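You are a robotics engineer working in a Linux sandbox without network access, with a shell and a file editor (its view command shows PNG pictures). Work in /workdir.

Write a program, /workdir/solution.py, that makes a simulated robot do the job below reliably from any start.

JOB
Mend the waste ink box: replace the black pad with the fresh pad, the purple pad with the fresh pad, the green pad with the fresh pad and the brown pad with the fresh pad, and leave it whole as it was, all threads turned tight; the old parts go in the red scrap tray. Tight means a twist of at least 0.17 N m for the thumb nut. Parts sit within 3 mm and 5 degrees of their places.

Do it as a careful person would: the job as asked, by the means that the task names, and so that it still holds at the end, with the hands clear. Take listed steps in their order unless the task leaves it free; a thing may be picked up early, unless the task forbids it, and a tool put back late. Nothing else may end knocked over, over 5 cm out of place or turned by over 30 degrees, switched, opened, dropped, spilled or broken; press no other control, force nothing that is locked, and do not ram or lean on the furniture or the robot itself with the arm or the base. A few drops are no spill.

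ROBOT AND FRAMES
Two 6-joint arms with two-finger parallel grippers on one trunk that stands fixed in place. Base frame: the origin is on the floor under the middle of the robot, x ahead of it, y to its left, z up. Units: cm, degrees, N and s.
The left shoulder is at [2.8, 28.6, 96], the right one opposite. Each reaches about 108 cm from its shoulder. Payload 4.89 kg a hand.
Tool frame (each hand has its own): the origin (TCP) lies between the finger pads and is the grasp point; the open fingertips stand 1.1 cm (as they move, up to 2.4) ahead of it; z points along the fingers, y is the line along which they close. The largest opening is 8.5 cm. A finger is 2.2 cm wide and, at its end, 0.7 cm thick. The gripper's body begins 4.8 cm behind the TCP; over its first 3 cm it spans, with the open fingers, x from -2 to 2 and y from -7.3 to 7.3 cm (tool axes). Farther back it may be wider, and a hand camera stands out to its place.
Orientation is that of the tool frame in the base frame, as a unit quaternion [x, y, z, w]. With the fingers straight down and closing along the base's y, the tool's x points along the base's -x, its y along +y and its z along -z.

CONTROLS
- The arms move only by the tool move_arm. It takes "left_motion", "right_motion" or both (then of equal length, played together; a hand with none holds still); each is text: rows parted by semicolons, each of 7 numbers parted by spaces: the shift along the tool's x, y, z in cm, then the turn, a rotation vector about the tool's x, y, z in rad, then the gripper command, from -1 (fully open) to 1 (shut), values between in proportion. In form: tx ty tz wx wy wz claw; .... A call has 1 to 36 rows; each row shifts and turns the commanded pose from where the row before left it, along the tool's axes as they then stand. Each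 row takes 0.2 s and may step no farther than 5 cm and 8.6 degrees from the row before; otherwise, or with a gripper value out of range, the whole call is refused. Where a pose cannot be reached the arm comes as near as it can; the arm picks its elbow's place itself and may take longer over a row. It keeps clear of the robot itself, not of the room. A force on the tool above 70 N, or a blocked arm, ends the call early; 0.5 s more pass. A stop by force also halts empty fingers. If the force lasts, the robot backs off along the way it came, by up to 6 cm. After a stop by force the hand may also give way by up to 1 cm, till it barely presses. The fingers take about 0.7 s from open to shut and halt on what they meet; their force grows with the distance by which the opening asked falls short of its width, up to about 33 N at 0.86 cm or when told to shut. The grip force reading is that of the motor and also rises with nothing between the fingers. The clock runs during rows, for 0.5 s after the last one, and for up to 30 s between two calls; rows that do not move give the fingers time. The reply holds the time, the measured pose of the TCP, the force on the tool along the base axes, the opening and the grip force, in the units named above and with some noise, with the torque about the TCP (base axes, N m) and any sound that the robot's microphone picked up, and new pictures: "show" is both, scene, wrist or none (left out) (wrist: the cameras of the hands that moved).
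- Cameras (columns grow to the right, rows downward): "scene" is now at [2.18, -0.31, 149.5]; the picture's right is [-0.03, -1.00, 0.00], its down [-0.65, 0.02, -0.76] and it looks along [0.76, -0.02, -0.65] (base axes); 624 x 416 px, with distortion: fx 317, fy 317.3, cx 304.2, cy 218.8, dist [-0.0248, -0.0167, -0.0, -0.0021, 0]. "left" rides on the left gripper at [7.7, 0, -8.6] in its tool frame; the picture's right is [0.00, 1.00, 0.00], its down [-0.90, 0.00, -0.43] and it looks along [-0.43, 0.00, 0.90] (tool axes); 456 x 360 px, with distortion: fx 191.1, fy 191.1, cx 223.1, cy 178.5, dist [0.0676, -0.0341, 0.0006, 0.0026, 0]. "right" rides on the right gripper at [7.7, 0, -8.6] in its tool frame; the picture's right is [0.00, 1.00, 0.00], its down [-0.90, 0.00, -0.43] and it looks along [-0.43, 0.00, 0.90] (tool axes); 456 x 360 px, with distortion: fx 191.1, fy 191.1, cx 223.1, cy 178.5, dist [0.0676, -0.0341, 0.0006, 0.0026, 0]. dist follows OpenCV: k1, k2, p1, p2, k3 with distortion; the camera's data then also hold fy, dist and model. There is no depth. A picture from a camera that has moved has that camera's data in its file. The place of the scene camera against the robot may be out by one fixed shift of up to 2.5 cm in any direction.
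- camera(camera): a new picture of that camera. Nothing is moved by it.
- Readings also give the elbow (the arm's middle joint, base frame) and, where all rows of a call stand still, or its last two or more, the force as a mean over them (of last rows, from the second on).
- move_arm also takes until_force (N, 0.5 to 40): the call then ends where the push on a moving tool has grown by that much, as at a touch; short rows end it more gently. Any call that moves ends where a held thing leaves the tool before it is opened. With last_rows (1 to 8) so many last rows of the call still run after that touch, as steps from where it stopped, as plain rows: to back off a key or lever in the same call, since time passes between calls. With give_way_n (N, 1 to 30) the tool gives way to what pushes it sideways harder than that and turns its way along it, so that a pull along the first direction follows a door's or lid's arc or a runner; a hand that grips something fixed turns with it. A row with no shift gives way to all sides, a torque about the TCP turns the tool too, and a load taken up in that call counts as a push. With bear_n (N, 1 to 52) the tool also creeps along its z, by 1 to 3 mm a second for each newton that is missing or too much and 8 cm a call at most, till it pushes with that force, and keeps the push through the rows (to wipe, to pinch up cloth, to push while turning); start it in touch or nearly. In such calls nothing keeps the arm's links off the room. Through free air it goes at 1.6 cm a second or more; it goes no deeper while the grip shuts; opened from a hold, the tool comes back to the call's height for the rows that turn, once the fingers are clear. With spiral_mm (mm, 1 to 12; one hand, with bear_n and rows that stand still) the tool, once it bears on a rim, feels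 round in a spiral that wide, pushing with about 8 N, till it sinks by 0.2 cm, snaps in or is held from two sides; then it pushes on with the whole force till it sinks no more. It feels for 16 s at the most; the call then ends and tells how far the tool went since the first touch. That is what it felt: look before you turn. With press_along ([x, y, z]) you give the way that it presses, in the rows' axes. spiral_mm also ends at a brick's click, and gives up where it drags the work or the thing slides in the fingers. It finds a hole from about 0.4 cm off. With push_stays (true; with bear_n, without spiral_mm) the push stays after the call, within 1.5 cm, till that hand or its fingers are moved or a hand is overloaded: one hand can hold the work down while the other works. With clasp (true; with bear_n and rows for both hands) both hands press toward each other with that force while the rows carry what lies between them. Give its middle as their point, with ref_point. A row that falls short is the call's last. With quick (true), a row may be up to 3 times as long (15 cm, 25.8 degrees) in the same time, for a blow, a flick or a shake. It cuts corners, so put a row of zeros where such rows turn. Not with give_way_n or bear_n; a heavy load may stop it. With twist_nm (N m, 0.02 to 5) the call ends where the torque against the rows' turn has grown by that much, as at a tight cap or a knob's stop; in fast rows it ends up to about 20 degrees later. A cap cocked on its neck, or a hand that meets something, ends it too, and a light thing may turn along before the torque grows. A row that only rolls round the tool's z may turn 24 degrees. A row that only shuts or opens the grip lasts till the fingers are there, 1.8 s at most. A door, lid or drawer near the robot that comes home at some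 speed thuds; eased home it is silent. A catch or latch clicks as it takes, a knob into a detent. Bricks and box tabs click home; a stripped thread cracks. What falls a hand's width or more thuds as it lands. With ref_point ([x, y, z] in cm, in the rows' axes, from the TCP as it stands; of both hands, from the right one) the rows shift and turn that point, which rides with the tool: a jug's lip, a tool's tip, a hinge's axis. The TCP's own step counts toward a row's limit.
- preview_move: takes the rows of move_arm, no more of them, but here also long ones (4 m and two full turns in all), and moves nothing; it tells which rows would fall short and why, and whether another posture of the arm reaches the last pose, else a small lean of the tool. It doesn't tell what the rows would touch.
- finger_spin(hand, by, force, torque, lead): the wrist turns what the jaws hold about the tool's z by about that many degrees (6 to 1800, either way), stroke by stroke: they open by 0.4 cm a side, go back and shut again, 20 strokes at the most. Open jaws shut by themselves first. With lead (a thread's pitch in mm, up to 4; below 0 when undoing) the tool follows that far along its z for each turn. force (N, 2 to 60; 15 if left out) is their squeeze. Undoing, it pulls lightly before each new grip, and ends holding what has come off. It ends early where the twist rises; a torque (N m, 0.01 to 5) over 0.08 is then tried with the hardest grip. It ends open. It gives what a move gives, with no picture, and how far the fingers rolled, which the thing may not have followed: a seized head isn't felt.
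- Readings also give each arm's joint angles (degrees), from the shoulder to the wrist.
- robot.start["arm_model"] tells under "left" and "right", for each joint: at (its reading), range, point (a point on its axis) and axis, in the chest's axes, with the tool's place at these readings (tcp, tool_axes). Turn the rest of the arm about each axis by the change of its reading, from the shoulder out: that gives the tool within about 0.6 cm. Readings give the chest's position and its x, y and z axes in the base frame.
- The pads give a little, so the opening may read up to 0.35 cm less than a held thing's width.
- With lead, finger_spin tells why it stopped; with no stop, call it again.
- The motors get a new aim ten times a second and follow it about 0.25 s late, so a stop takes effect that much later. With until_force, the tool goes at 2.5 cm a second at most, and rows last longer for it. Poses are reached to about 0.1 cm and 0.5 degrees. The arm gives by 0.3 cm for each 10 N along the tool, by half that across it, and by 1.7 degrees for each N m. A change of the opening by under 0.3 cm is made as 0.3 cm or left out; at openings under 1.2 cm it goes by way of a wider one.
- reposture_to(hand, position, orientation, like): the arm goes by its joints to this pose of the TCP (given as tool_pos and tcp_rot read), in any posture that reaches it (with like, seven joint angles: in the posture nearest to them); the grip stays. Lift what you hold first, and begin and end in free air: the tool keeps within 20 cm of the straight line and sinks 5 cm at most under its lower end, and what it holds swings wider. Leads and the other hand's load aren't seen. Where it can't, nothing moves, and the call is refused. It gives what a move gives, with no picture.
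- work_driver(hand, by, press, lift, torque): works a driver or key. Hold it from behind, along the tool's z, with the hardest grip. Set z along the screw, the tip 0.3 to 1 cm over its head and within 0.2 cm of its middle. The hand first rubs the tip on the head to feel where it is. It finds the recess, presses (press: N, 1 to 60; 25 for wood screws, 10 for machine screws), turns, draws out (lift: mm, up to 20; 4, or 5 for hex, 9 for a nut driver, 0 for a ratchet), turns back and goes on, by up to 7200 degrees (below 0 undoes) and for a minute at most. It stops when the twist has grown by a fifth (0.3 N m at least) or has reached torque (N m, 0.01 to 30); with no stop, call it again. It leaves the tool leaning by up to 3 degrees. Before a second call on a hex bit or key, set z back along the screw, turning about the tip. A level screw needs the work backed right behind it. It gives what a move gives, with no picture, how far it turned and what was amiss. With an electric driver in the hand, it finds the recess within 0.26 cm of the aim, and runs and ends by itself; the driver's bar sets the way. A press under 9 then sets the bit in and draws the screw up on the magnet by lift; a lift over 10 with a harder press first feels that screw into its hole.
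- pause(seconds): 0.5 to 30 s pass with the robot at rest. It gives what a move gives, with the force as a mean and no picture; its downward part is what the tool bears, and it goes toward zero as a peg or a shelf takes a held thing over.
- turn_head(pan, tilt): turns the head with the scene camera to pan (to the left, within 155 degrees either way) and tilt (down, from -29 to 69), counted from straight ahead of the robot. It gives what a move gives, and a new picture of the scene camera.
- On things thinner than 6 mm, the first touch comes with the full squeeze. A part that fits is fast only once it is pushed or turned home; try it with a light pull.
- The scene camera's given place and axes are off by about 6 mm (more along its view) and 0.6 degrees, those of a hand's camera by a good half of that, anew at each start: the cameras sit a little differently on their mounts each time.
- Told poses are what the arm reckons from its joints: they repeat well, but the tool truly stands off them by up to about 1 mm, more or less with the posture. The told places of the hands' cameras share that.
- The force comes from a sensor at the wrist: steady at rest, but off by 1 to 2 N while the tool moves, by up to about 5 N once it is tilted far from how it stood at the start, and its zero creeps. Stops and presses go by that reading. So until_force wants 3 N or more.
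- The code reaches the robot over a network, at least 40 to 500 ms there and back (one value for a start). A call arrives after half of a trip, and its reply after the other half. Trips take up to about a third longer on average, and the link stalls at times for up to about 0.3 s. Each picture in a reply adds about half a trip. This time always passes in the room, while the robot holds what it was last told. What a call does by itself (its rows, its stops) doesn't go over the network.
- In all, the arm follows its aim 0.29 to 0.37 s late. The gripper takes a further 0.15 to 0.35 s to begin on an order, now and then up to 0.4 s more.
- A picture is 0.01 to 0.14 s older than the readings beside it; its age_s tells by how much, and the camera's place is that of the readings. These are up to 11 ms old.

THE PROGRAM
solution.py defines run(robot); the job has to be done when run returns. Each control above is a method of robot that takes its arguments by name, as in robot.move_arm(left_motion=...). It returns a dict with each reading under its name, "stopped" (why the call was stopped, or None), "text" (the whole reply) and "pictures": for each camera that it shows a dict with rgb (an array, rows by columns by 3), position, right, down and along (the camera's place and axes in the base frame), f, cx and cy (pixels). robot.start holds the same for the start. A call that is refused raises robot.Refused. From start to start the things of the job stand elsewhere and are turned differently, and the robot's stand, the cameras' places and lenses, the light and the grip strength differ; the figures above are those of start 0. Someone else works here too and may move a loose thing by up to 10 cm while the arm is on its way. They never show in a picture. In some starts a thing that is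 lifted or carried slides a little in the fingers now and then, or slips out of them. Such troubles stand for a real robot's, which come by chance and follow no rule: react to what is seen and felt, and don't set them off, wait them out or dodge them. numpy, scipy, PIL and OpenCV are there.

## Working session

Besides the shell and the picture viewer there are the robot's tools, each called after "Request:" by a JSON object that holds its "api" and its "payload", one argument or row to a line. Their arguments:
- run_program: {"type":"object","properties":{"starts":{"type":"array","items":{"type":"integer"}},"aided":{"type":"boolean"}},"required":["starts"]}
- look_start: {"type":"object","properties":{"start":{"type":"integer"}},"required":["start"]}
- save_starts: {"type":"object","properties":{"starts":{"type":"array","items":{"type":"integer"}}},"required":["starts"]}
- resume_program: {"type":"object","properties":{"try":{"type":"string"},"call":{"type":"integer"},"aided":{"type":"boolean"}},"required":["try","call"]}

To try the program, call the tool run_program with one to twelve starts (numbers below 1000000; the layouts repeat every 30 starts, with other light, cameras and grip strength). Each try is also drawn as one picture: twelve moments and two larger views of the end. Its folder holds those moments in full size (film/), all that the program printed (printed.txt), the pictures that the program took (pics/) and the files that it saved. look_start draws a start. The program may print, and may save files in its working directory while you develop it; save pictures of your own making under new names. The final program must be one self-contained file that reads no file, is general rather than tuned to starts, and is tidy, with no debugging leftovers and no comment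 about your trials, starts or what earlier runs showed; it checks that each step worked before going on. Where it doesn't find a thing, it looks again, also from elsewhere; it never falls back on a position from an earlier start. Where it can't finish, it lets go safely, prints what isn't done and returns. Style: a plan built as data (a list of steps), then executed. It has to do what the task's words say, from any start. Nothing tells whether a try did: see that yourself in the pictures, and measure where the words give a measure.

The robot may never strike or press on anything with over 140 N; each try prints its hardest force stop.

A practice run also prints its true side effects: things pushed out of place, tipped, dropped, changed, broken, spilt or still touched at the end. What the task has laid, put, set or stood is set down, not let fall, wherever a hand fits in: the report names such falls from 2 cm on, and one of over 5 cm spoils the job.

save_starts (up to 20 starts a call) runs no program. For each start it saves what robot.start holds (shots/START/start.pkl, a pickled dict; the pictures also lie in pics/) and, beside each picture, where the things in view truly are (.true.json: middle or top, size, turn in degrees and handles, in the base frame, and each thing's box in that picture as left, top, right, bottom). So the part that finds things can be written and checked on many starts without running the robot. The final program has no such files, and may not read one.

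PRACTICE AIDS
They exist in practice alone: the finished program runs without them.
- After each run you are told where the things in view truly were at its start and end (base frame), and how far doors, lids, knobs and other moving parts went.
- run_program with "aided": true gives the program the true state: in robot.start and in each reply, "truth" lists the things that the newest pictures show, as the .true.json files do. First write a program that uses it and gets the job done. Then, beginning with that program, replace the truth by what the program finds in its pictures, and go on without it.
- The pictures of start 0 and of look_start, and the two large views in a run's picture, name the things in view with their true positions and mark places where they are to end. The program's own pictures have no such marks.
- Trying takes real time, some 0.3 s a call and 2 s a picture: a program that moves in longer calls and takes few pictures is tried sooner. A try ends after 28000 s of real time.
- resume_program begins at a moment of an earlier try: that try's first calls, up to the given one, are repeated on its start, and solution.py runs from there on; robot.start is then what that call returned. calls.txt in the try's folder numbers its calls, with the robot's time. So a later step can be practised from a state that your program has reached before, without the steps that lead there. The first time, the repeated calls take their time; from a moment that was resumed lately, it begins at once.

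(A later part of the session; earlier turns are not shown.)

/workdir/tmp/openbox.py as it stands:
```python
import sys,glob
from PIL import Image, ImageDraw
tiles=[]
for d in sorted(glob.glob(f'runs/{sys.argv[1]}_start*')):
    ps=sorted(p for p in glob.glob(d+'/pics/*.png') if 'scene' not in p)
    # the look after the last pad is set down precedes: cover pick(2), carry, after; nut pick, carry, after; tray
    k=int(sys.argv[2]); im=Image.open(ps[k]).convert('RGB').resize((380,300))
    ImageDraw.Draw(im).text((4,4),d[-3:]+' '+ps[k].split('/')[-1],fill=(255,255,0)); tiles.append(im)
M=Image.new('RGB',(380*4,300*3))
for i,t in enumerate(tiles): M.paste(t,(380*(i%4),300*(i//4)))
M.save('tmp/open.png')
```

View /workdir/tmp/open.png

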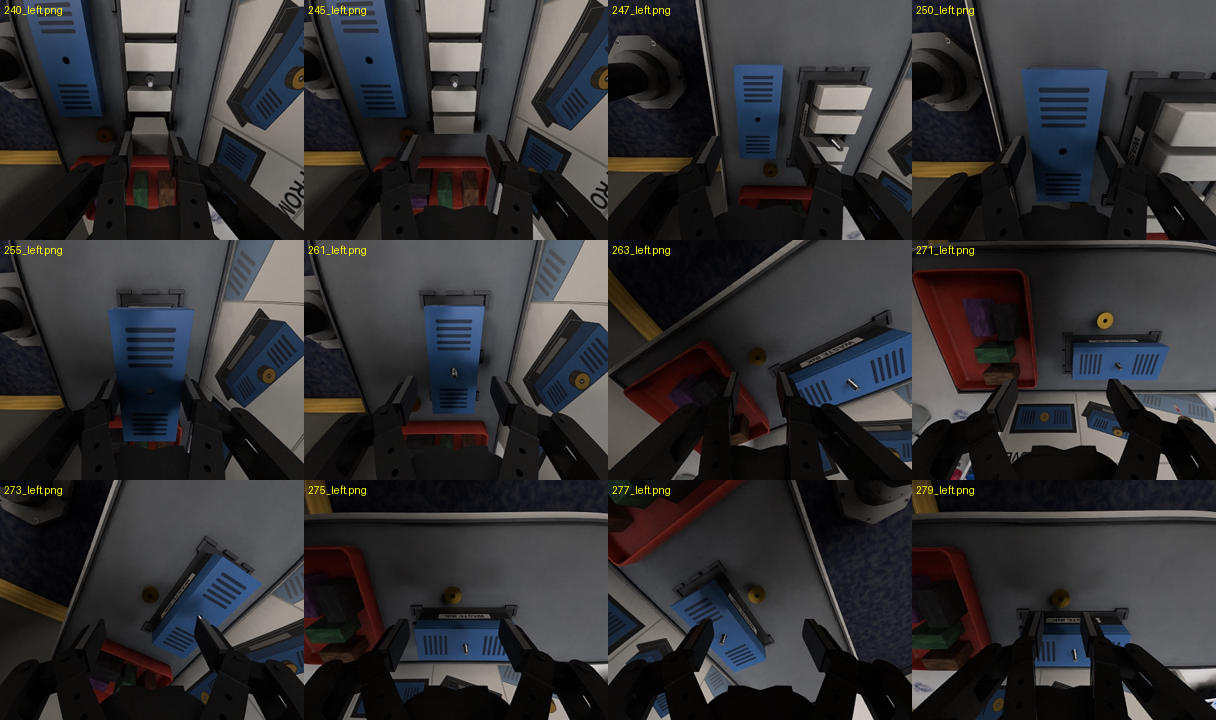

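Request:
{"api": "run_program", "payload": {
  "starts": [118,119,120,121,122,123,124,125,126,127,128,129],
  "aided": false
}}

```text
start 118: the program ran to its end; ended at 723 s after 315 calls; force stops 0; side effects: none; picture: runs/032_start118/film.png
truly, at the start (base frame, cm): fresh pad middle [85.4, 24.2, 76.5], turned 176.0 degrees; fresh pad middle [79.0, 10.7, 76.5], turned -76.0 degrees; fresh pad middle [77.6, 2.1, 76.5], turned 176.0 degrees; fresh pad middle [75.2, 21.6, 76.5], turned 92.0 degrees; box cover middle [86.7, 2.0, 78.2], turned -90.0 degrees; thumb nut middle [86.7, 2.0, 80.0], turned -90.0 degrees; red scrap tray top [83.2, -19.0, 75.0], turned -90.0 degrees; scrap tray middle [83.2, -19.0, 76.0], turned -90.0 degrees; grey job board middle [83.2, 2.0, 74.7], turned -90.0 degrees; waste ink box middle [86.7, 2.0, 77.6], turned -90.0 degrees; waste ink box leaflet middle [101.5, 2.8, 87.2], turned -90.0 degrees
truly, at the end (base frame, cm): box cover middle [86.7, 2.0, 78.2], turned -91.0 degrees; thumb nut middle [86.7, 2.0, 80.0], turned -154.0 degrees; black pad middle [77.1, -17.8, 76.9], turned 1.0 degrees; purple pad middle [80.6, -17.0, 76.9], turned 1.0 degrees; green pad middle [89.7, -17.6, 76.9], turned -179.0 degrees; brown pad middle [86.1, -17.7, 76.9], turned -179.0 degrees; red scrap tray top [83.2, -19.0, 75.0], turned -90.0 degrees
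truly, parts that move: control panel turns from 0 (shut) to 72 (open) degrees: 57 at the start, 57 to 57 on the way, 57 at the end; output tray slides from 0 (shut) to 160 (open) mm: 160 at the start, 160 to 160 on the way, 160 at the end
The box is mended.

start 119: the program ran to its end; ended at 729 s after 328 calls; force stops 0; side effects: none; picture: runs/032_start119/film.png
truly, at the start (base frame, cm): fresh pad middle [86.5, 23.7, 76.5], turned 24.0 degrees; fresh pad middle [79.9, 19.0, 76.5], turned 148.0 degrees; fresh pad middle [71.9, 12.2, 76.5], turned -167.0 degrees; fresh pad middle [74.3, 24.4, 76.5], turned -13.0 degrees; box cover middle [81.7, 2.0, 78.2], turned -90.0 degrees; thumb nut middle [81.7, 2.0, 80.0], turned -90.0 degrees; red scrap tray top [78.2, -19.0, 75.0], turned -90.0 degrees; scrap tray middle [78.2, -19.0, 76.0], turned -90.0 degrees
truly, at the end (base frame, cm): box cover middle [81.7, 2.0, 78.2], turned -90.0 degrees; thumb nut middle [81.7, 2.0, 80.0], turned -154.0 degrees; black pad middle [75.4, -15.0, 76.9], turned -90.0 degrees; purple pad middle [74.7, -18.4, 76.9], turned -90.0 degrees; green pad middle [80.4, -17.7, 76.9], turned 0.0 degrees; brown pad middle [84.4, -17.6, 76.9], turned -180.0 degrees; red scrap tray top [78.2, -19.0, 75.0], turned -90.0 degrees
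truly, parts that move: control panel turns from 0 (shut) to 72 (open) degrees: 57 at the start, 57 to 57 on the way, 57 at the end; output tray slides from 0 (shut) to 160 (open) mm: 160 at the start, 160 to 160 on the way, 160 at the end
The box is mended.

start 120: the program ran to its end; ended at 773 s after 321 calls; force stops 0; side effects: none; picture: runs/032_start120/film.png
truly, at the start (base frame, cm): fresh pad middle [84.0, 24.5, 76.5], turned -76.0 degrees; fresh pad middle [79.8, 9.5, 76.5], turned -15.0 degrees; fresh pad middle [81.5, 18.0, 76.5], turned 90.0 degrees; fresh pad middle [78.9, 1.5, 76.5], turned 2.0 degrees; box cover middle [86.7, -3.0, 78.2], turned -90.0 degrees; thumb nut middle [86.7, -3.0, 80.0], turned -90.0 degrees; red scrap tray top [83.2, -24.0, 75.0], turned -90.0 degrees; scrap tray middle [83.2, -24.0, 76.0], turned -90.0 degrees; grey job board middle [83.2, -3.0, 74.7], turned -90.0 degrees; waste ink box middle [86.7, -3.0, 77.6], turned -90.0 degrees; funnel middle [102.5, -26.5, 76.9], turned -70.0 degrees; waste ink box leaflet middle [101.5, -2.2, 87.2], turned -90.0 degrees
truly, at the end (base frame, cm): box cover middle [86.6, -3.1, 78.2], turned -90.0 degrees; thumb nut middle [86.6, -3.0, 80.0], turned -161.0 degrees; black pad middle [77.0, -22.8, 76.9], turned -180.0 degrees; purple pad middle [80.5, -22.7, 76.9], turned 180.0 degrees; green pad middle [84.0, -22.8, 76.9], turned 180.0 degrees; brown pad middle [87.6, -22.8, 76.9], turned 180.0 degrees; red scrap tray top [83.2, -24.0, 75.0], turned -90.0 degrees
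truly, parts that move: control panel turns from 0 (shut) to 72 (open) degrees: 57 at the start, 57 to 57 on the way, 57 at the end; output tray slides from 0 (shut) to 160 (open) mm: 160 at the start, 160 to 160 on the way, 160 at the end
The box is mended.

start 121: the program ran to its end; ended at 649 s after 312 calls; force stops 0; side effects: none; picture: runs/032_start121/film.png
truly, at the start (base frame, cm): fresh pad middle [74.1, 8.6, 76.5], turned -159.0 degrees; fresh pad middle [76.9, -0.3, 76.5], turned 63.0 degrees; fresh pad middle [83.9, -0.6, 76.5], turned 67.0 degrees; fresh pad middle [70.4, -16.1, 76.5], turned 65.0 degrees; box cover middle [81.7, -13.0, 78.2], turned -90.0 degrees; thumb nut middle [81.7, -13.0, 80.0], turned -90.0 degrees; red scrap tray top [78.2, -34.0, 75.0], turned -90.0 degrees; scrap tray middle [78.2, -34.0, 76.0], turned -90.0 degrees; funnel middle [97.5, -36.5, 76.9], turned -70.0 degrees; grey job board middle [78.2, -13.0, 74.7], turned -90.0 degrees; waste ink box middle [81.7, -13.0, 77.6], turned -90.0 degrees; waste ink beaker middle [97.0, -56.5, 77.8], turned -90.0 degrees; waste ink box leaflet middle [96.5, -12.2, 87.2], turned -90.0 degrees; cyan bottle cap middle [110.9, -42.7, 85.8], turned -92.0 degrees
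truly, at the end (base frame, cm): fresh pad middle [81.6, -15.2, 76.9], turned 90.0 degrees; fresh pad middle [81.5, -18.3, 76.9], turned 90.0 degrees; fresh pad middle [81.5, -7.7, 76.9], turned 90.0 degrees; box cover middle [81.6, -13.0, 78.2], turned -90.0 degrees; thumb nut middle [81.6, -13.1, 80.0], turned 175.0 degrees; black pad middle [71.9, -32.9, 76.9], turned 180.0 degrees; purple pad middle [75.5, -32.8, 76.9], turned 180.0 degrees; green pad middle [78.9, -32.9, 76.9], turned -180.0 degrees; brown pad middle [82.5, -32.9, 76.9], turned -180.0 degrees; red scrap tray top [78.2, -34.0, 75.0], turned -90.0 degrees; scrap tray middle [78.2, -34.0, 76.0], turned -90.0 degrees
truly, parts that move: control panel turns from 0 (shut) to 72 (open) degrees: 57 at the start, 57 to 57 on the way, 57 at the end; output tray slides from 0 (shut) to 160 (open) mm: 160 at the start, 160 to 160 on the way, 160 at the end
The box is mended.

start 122: the program ran to its end; ended at 809 s after 337 calls; force stops 0; side effects: none; picture: runs/032_start122/film.png
truly, at the start (base frame, cm): fresh pad middle [89.7, 29.3, 76.5], turned -23.0 degrees; fresh pad middle [77.6, 26.5, 76.5], turned 84.0 degrees; fresh pad middle [77.6, 4.7, 76.5], turned -168.0 degrees; fresh pad middle [90.8, 15.9, 76.5], turned 89.0 degrees; box cover middle [86.7, 2.0, 78.2], turned -90.0 degrees; thumb nut middle [86.7, 2.0, 80.0], turned -90.0 degrees; red scrap tray top [83.2, -19.0, 75.0], turned -90.0 degrees; scrap tray middle [83.2, -19.0, 76.0], turned -90.0 degrees; grey job board middle [83.2, 2.0, 74.7], turned -90.0 degrees; waste ink box middle [86.7, 2.0, 77.6], turned -90.0 degrees
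truly, at the end (base frame, cm): box cover middle [86.7, 2.0, 78.2], turned -90.0 degrees; thumb nut middle [86.7, 2.0, 80.0], turned -153.0 degrees; black pad middle [77.0, -17.8, 76.9], turned 0.0 degrees; purple pad middle [81.2, -17.8, 76.9], turned 1.0 degrees; green pad middle [89.6, -17.8, 76.9], turned -179.0 degrees; brown pad middle [86.2, -17.8, 76.9], turned -180.0 degrees; red scrap tray top [83.2, -19.0, 75.0], turned -90.0 degrees
truly, parts that move: control panel turns from 0 (shut) to 72 (open) degrees: 57 at the start, 57 to 57 on the way, 57 at the end; start key slides from 0 (shut) to 1 (open) mm: -0 at the start, -0 to -0 on the way, -0 at the end; stop key slides from 0 (shut) to 1 (open) mm: -0 at the start, -0 to -0 on the way, -0 at the end; feed key slides from 0 (shut) to 1 (open) mm: -0 at the start, -0 to -0 on the way, -0 at the end; ink key slides from 0 (shut) to 1 (open) mm: -0 at the start, -0 to -0 on the way, -0 at the end; menu key slides from 0 (shut) to 1 (open) mm: -0 at the start, -0 to -0 on the way, -0 at the end; back key slides from 0 (shut) to 1 (open) mm: -0 at the start, -0 to -0 on the way, -0 at the end; output tray slides from 0 (shut) to 160 (open) mm: 160 at the start, 160 to 160 on the way, 160 at the end
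While trying to fit a fresh pad in place of the purple one: the fingers met something over the fresh pad
The box is mended.

start 123: the program ran to its end; ended at 722 s after 322 calls; force stops 0; side effects: none; picture: runs/032_start123/film.png
truly, at the start (base frame, cm): fresh pad middle [84.6, 19.3, 76.5], turned 13.0 degrees; fresh pad middle [80.3, 11.3, 76.5], turned -38.0 degrees; fresh pad middle [70.3, 18.3, 76.5], turned -68.0 degrees; fresh pad middle [74.2, -12.6, 76.5], turned 14.0 degrees; box cover middle [81.7, -8.0, 78.2], turned -90.0 degrees; thumb nut middle [81.7, -8.0, 80.0], turned -90.0 degrees; red scrap tray top [78.2, -29.0, 75.0], turned -90.0 degrees; scrap tray middle [78.2, -29.0, 76.0], turned -90.0 degrees; waste ink beaker middle [97.0, -51.5, 77.8], turned -90.0 degrees; funnel middle [97.5, -31.5, 76.9], turned -70.0 degrees; grey job board middle [78.2, -8.0, 74.7], turned -90.0 degrees
truly, at the end (base frame, cm): fresh pad middle [81.6, -13.4, 76.9], turned -91.0 degrees; fresh pad middle [81.6, -10.2, 76.9], turned 89.0 degrees; fresh pad middle [81.6, -5.8, 76.9], turned -90.0 degrees; fresh pad middle [81.6, -2.7, 76.9], turned 90.0 degrees; box cover middle [81.7, -8.1, 78.2], turned -90.0 degrees; thumb nut middle [81.7, -8.0, 80.0], turned 61.0 degrees; black pad middle [72.0, -27.6, 76.9], turned 180.0 degrees; purple pad middle [75.5, -27.6, 76.9], turned 180.0 degrees; green pad middle [78.9, -27.7, 76.9], turned 180.0 degrees; brown pad middle [84.6, -27.6, 76.9], turned 180.0 degrees; red scrap tray top [78.2, -29.0, 75.0], turned -90.0 degrees; scrap tray middle [78.2, -29.0, 76.0], turned -90.0 degrees
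truly, parts that move: stop key slides from 0 (shut) to 1 (open) mm: -0 at the start, -0 to -0 on the way, -0 at the end; control panel turns from 0 (shut) to 72 (open) degrees: 57 at the start, 57 to 57 on the way, 57 at the end; output tray slides from 0 (shut) to 160 (open) mm: 160 at the start, 160 to 160 on the way, 160 at the end
While trying to take the thumb nut off: the thumb nut slipped out of the fingers
The box is mended.

start 124: the program ran to its end; ended at 733 s after 312 calls; force stops 0; side effects: none; picture: runs/032_start124/film.png
truly, at the start (base frame, cm): fresh pad middle [65.1, 13.5, 76.5], turned -127.0 degrees; fresh pad middle [65.7, -7.8, 76.5], turned -120.0 degrees; fresh pad middle [72.4, 9.6, 76.5], turned 17.0 degrees; fresh pad middle [77.6, 1.4, 76.5], turned 164.0 degrees; box cover middle [76.7, -13.0, 78.2], turned -90.0 degrees; thumb nut middle [76.7, -13.0, 80.0], turned -90.0 degrees; red scrap tray top [73.2, -34.0, 75.0], turned -90.0 degrees; scrap tray middle [73.2, -34.0, 76.0], turned -90.0 degrees; funnel middle [92.5, -36.5, 76.9], turned -70.0 degrees; waste ink box middle [76.7, -13.0, 77.6], turned -90.0 degrees; grey job board middle [73.2, -13.0, 74.7], turned -90.0 degrees; waste ink beaker middle [92.0, -56.5, 77.8], turned -90.0 degrees; waste ink box leaflet middle [91.5, -12.2, 87.2], turned -90.0 degrees; cyan bottle cap middle [105.9, -42.7, 85.8], turned -92.0 degrees; magenta bottle cap middle [106.5, -48.9, 85.8], turned -84.0 degrees; cyan ink bottle middle [105.9, -42.7, 80.1], turned -92.0 degrees
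truly, at the end (base frame, cm): fresh pad middle [76.7, -18.3, 76.9], turned -90.0 degrees; fresh pad middle [76.7, -15.1, 76.9], turned -90.0 degrees; box cover middle [76.7, -13.1, 78.2], turned -90.0 degrees; thumb nut middle [76.7, -13.0, 80.0], turned 176.0 degrees; black pad middle [66.9, -32.7, 76.9], turned 180.0 degrees; purple pad middle [70.5, -32.7, 76.9], turned 180.0 degrees; green pad middle [74.0, -32.8, 76.9], turned 179.0 degrees; brown pad middle [77.5, -32.7, 76.9], turned 179.0 degrees; red scrap tray top [73.2, -34.0, 75.0], turned -90.0 degrees; scrap tray middle [73.2, -34.0, 76.0], turned -90.0 degrees; spray bottle trigger middle [90.5, 53.6, 96.5], turned to -0.0 degrees (shut 0.0, open 20.0)
truly, parts that move: spray bottle trigger turns from 0 (shut) to 20 (open) degrees: -0 at the start, -0 to -0 on the way, -0 at the end; start key slides from 0 (shut) to 1 (open) mm: -0 at the start, -0 to -0 on the way, -0 at the end; control panel turns from 0 (shut) to 72 (open) degrees: 57 at the start, 57 to 57 on the way, 57 at the end; output tray slides from 0 (shut) to 160 (open) mm: 160 at the start, 160 to 160 on the way, 160 at the end
The box is mended.

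start 125: the program ran to its end; ended at 742 s after 308 calls; force stops 0; side effects: none; picture: runs/032_start125/film.png
truly, at the start (base frame, cm): fresh pad middle [88.9, 14.5, 76.5], turned 140.0 degrees; fresh pad middle [73.6, 7.8, 76.5], turned 164.0 degrees; fresh pad middle [75.0, -3.7, 76.5], turned -119.0 degrees; fresh pad middle [82.6, 16.2, 76.5], turned -168.0 degrees; box cover middle [86.7, -3.0, 78.2], turned -90.0 degrees; thumb nut middle [86.7, -3.0, 80.0], turned -90.0 degrees; red scrap tray top [83.2, -24.0, 75.0], turned -90.0 degrees; scrap tray middle [83.2, -24.0, 76.0], turned -90.0 degrees; grey job board middle [83.2, -3.0, 74.7], turned -90.0 degrees; waste ink box middle [86.7, -3.0, 77.6], turned -90.0 degrees; funnel middle [102.5, -26.5, 76.9], turned -70.0 degrees
truly, at the end (base frame, cm): box cover middle [86.7, -2.9, 78.2], turned -90.0 degrees; thumb nut middle [86.7, -3.0, 80.0], turned -160.0 degrees; black pad middle [77.3, -22.9, 76.9], turned -179.0 degrees; purple pad middle [81.0, -23.0, 76.9], turned -179.0 degrees; green pad middle [84.5, -22.8, 76.9], turned -179.0 degrees; brown pad middle [90.0, -22.8, 76.9], turned -179.0 degrees; red scrap tray top [83.2, -24.0, 75.0], turned -90.0 degrees
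truly, parts that move: start key slides from 0 (shut) to 1 (open) mm: -0 at the start, -0 to -0 on the way, -0 at the end; control panel turns from 0 (shut) to 72 (open) degrees: 57 at the start, 57 to 57 on the way, 57 at the end; output tray slides from 0 (shut) to 160 (open) mm: 160 at the start, 160 to 160 on the way, 160 at the end; stop key slides from 0 (shut) to 1 (open) mm: -0 at the start, -0 to -0 on the way, -0 at the end
The box is mended.

start 126: the program ran to its end; ended at 750 s after 319 calls; force stops 0; side effects: none; picture: runs/032_start126/film.png
truly, at the start (base frame, cm): fresh pad middle [75.3, 8.5, 76.5], turned -121.0 degrees; fresh pad middle [74.2, -2.3, 76.5], turned -123.0 degrees; fresh pad middle [85.7, 9.7, 76.5], turned 15.0 degrees; fresh pad middle [85.0, 17.7, 76.5], turned -15.0 degrees; box cover middle [86.7, -3.0, 78.2], turned -90.0 degrees; thumb nut middle [86.7, -3.0, 80.0], turned -90.0 degrees; red scrap tray top [83.2, -24.0, 75.0], turned -90.0 degrees; scrap tray middle [83.2, -24.0, 76.0], turned -90.0 degrees; grey job board middle [83.2, -3.0, 74.7], turned -90.0 degrees; waste ink box middle [86.7, -3.0, 77.6], turned -90.0 degrees
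truly, at the end (base frame, cm): fresh pad middle [86.7, 2.3, 76.9], turned -90.0 degrees; fresh pad middle [86.7, -0.9, 76.9], turned -90.0 degrees; fresh pad middle [86.6, -5.2, 76.9], turned 90.0 degrees; fresh pad middle [86.7, -8.4, 76.9], turned -91.0 degrees; box cover middle [86.7, -3.0, 78.2], turned -91.0 degrees; thumb nut middle [86.7, -3.0, 80.0], turned -155.0 degrees; black pad middle [77.0, -22.7, 76.9], turned -180.0 degrees; purple pad middle [80.6, -22.7, 76.9], turned 180.0 degrees; green pad middle [84.2, -22.8, 76.9], turned 180.0 degrees; brown pad middle [89.7, -22.7, 76.9], turned 180.0 degrees; red scrap tray top [83.2, -24.0, 75.0], turned -90.0 degrees
truly, parts that move: control panel turns from 0 (shut) to 72 (open) degrees: 57 at the start, 57 to 57 on the way, 57 at the end; output tray slides from 0 (shut) to 160 (open) mm: 160 at the start, 160 to 160 on the way, 160 at the end
The box is mended.

start 127: the program ran to its end; ended at 789 s after 334 calls; force stops 0; side effects: none; picture: runs/032_start127/film.png
truly, at the start (base frame, cm): fresh pad middle [69.5, 0.8, 76.5], turned -154.0 degrees; fresh pad middle [81.1, 28.7, 76.5], turned -87.0 degrees; fresh pad middle [65.3, 13.6, 76.5], turned 74.0 degrees; fresh pad middle [66.3, 24.3, 76.5], turned -107.0 degrees; box cover middle [76.7, 2.0, 78.2], turned -90.0 degrees; thumb nut middle [76.7, 2.0, 80.0], turned -90.0 degrees; red scrap tray top [73.2, -19.0, 75.0], turned -90.0 degrees; scrap tray middle [73.2, -19.0, 76.0], turned -90.0 degrees; grey job board middle [73.2, 2.0, 74.7], turned -90.0 degrees
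truly, at the end (base frame, cm): box cover middle [76.6, 2.0, 78.2], turned -91.0 degrees; thumb nut middle [76.7, 2.0, 80.0], turned -158.0 degrees; black pad middle [70.5, -15.0, 76.9], turned -89.0 degrees; purple pad middle [69.8, -18.6, 76.9], turned -90.0 degrees; green pad middle [75.5, -17.6, 76.9], turned 0.0 degrees; brown pad middle [69.9, -22.5, 76.9], turned -90.0 degrees; red scrap tray top [73.2, -19.0, 75.0], turned -90.0 degrees; scrap tray middle [73.2, -19.0, 76.0], turned -90.0 degrees
truly, parts that move: start key slides from 0 (shut) to 1 (open) mm: -0 at the start, -0 to -0 on the way, -0 at the end; stop key slides from 0 (shut) to 1 (open) mm: -0 at the start, -0 to -0 on the way, -0 at the end; control panel turns from 0 (shut) to 72 (open) degrees: 57 at the start, 57 to 57 on the way, 57 at the end; output tray slides from 0 (shut) to 160 (open) mm: 160 at the start, 160 to 160 on the way, 160 at the end; feed key slides from 0 (shut) to 1 (open) mm: -0 at the start, -0 to -0 on the way, -0 at the end; ink key slides from 0 (shut) to 1 (open) mm: -0 at the start, -0 to -0 on the way, -0 at the end; menu key slides from 0 (shut) to 1 (open) mm: -0 at the start, -0 to -0 on the way, -0 at the end; back key slides from 0 (shut) to 1 (open) mm: -0 at the start, -0 to -0 on the way, -0 at the end
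The box is mended.

start 128: the program ran to its end; ended at 687 s after 323 calls; force stops 0; side effects: none; picture: runs/032_start128/film.png
truly, at the start (base frame, cm): fresh pad middle [83.0, 24.6, 76.5], turned -138.0 degrees; fresh pad middle [82.1, 11.2, 76.5], turned 67.0 degrees; fresh pad middle [74.7, 21.6, 76.5], turned 47.0 degrees; fresh pad middle [82.6, 16.8, 76.5], turned -81.0 degrees; box cover middle [81.7, -3.0, 78.2], turned -90.0 degrees; thumb nut middle [81.7, -3.0, 80.0], turned -90.0 degrees; red scrap tray top [78.2, -24.0, 75.0], turned -90.0 degrees; scrap tray middle [78.2, -24.0, 76.0], turned -90.0 degrees
truly, at the end (base frame, cm): fresh pad middle [81.6, -5.3, 76.9], turned 90.0 degrees; fresh pad middle [81.7, -0.7, 76.9], turned 90.0 degrees; fresh pad middle [81.7, 2.3, 76.9], turned 89.0 degrees; fresh pad middle [81.6, -8.3, 76.9], turned -90.0 degrees; box cover middle [81.6, -3.0, 78.2], turned -91.0 degrees; thumb nut middle [81.6, -3.0, 80.0], turned -154.0 degrees; black pad middle [75.4, -20.0, 76.9], turned -90.0 degrees; purple pad middle [84.4, -21.2, 76.9], turned -180.0 degrees; green pad middle [80.3, -22.6, 76.9], turned 180.0 degrees; brown pad middle [75.4, -26.8, 76.9], turned -90.0 degrees; red scrap tray top [78.2, -24.0, 75.0], turned -90.0 degrees; scrap tray middle [78.2, -24.0, 76.0], turned -90.0 degrees
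truly, parts that move: control panel turns from 0 (shut) to 72 (open) degrees: 57 at the start, 57 to 57 on the way, 57 at the end; scan key slides from 0 (shut) to 1 (open) mm: -0 at the start, -0 to -0 on the way, -0 at the end; output tray slides from 0 (shut) to 160 (open) mm: 160 at the start, 160 to 160 on the way, 160 at the end
While trying to take the cover off: the cover slipped out of the fingers
The box is mended.

start 129: the program ran to its end; ended at 905 s after 367 calls; force stops 0; side effects: none; picture: runs/032_start129/film.png
truly, at the start (base frame, cm): fresh pad middle [77.1, 1.9, 76.5], turned 76.0 degrees; fresh pad middle [90.5, 29.9, 76.5], turned 74.0 degrees; fresh pad middle [81.7, 20.2, 76.5], turned -166.0 degrees; fresh pad middle [89.3, 16.3, 76.5], turned -40.0 degrees; box cover middle [86.7, 2.0, 78.2], turned -90.0 degrees; thumb nut middle [86.7, 2.0, 80.0], turned -90.0 degrees; red scrap tray top [83.2, -19.0, 75.0], turned -90.0 degrees; scrap tray middle [83.2, -19.0, 76.0], turned -90.0 degrees; grey job board middle [83.2, 2.0, 74.7], turned -90.0 degrees; waste ink box middle [86.7, 2.0, 77.6], turned -90.0 degrees
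truly, at the end (base frame, cm): box cover middle [86.7, 2.1, 78.2], turned -90.0 degrees; thumb nut middle [86.7, 2.0, 80.0], turned -154.0 degrees; black pad middle [76.9, -17.6, 76.9], turned 0.0 degrees; purple pad middle [80.3, -17.7, 76.9], turned 0.0 degrees; green pad middle [83.8, -17.6, 76.9], turned 180.0 degrees; brown pad middle [87.4, -17.6, 76.9], turned -180.0 degrees; red scrap tray top [83.2, -19.0, 75.0], turned -90.0 degrees
truly, parts that move: control panel turns from 0 (shut) to 72 (open) degrees: 57 at the start, 57 to 57 on the way, 57 at the end; start key slides from 0 (shut) to 1 (open) mm: -0 at the start, -0 to -0 on the way, -0 at the end; stop key slides from 0 (shut) to 1 (open) mm: -0 at the start, -0 to -0 on the way, -0 at the end; feed key slides from 0 (shut) to 1 (open) mm: -0 at the start, -0 to -0 on the way, -0 at the end; ink key slides from 0 (shut) to 1 (open) mm: -0 at the start, -0 to -0 on the way, -0 at the end; menu key slides from 0 (shut) to 1 (open) mm: -0 at the start, -0 to -0 on the way, -0 at the end; back key slides from 0 (shut) to 1 (open) mm: -0 at the start, -0 to -0 on the way, -0 at the end; output tray slides from 0 (shut) to 160 (open) mm: 160 at the start, 160 to 160 on the way, 160 at the end
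While trying to take the cover off: the cover slipped out of the fingers
While trying to take the cover off: the fingers met something over the cover
The box is mended.
```

```bash
cd /workdir && python3 tmp/openbox.py 032 -9 && python3 - <<'E'
import glob
from PIL import Image, ImageDraw
Image.open('tmp/open.png').resize((1140,675)).save('tmp/open.png')
ps=sorted(p for p in glob.glob('runs/032_start129/pics/*.png') if 'scene' not in p)
ps=[p for p in ps if int(p.split('/')[-1][:3])>95][:20]
M=Image.new('RGB',(266*5,210*4))
for i,p in enumerate(ps):
    im=Image.open(p).convert('RGB').resize((266,210)); ImageDraw.Draw(im).text((4,4),p.split('/')[-1],fill=(255,255,0)); M.paste(im,(266*(i%5),210*(i//5)))
M.save('tmp/m129.png')
E
```

```text
(no output)
```

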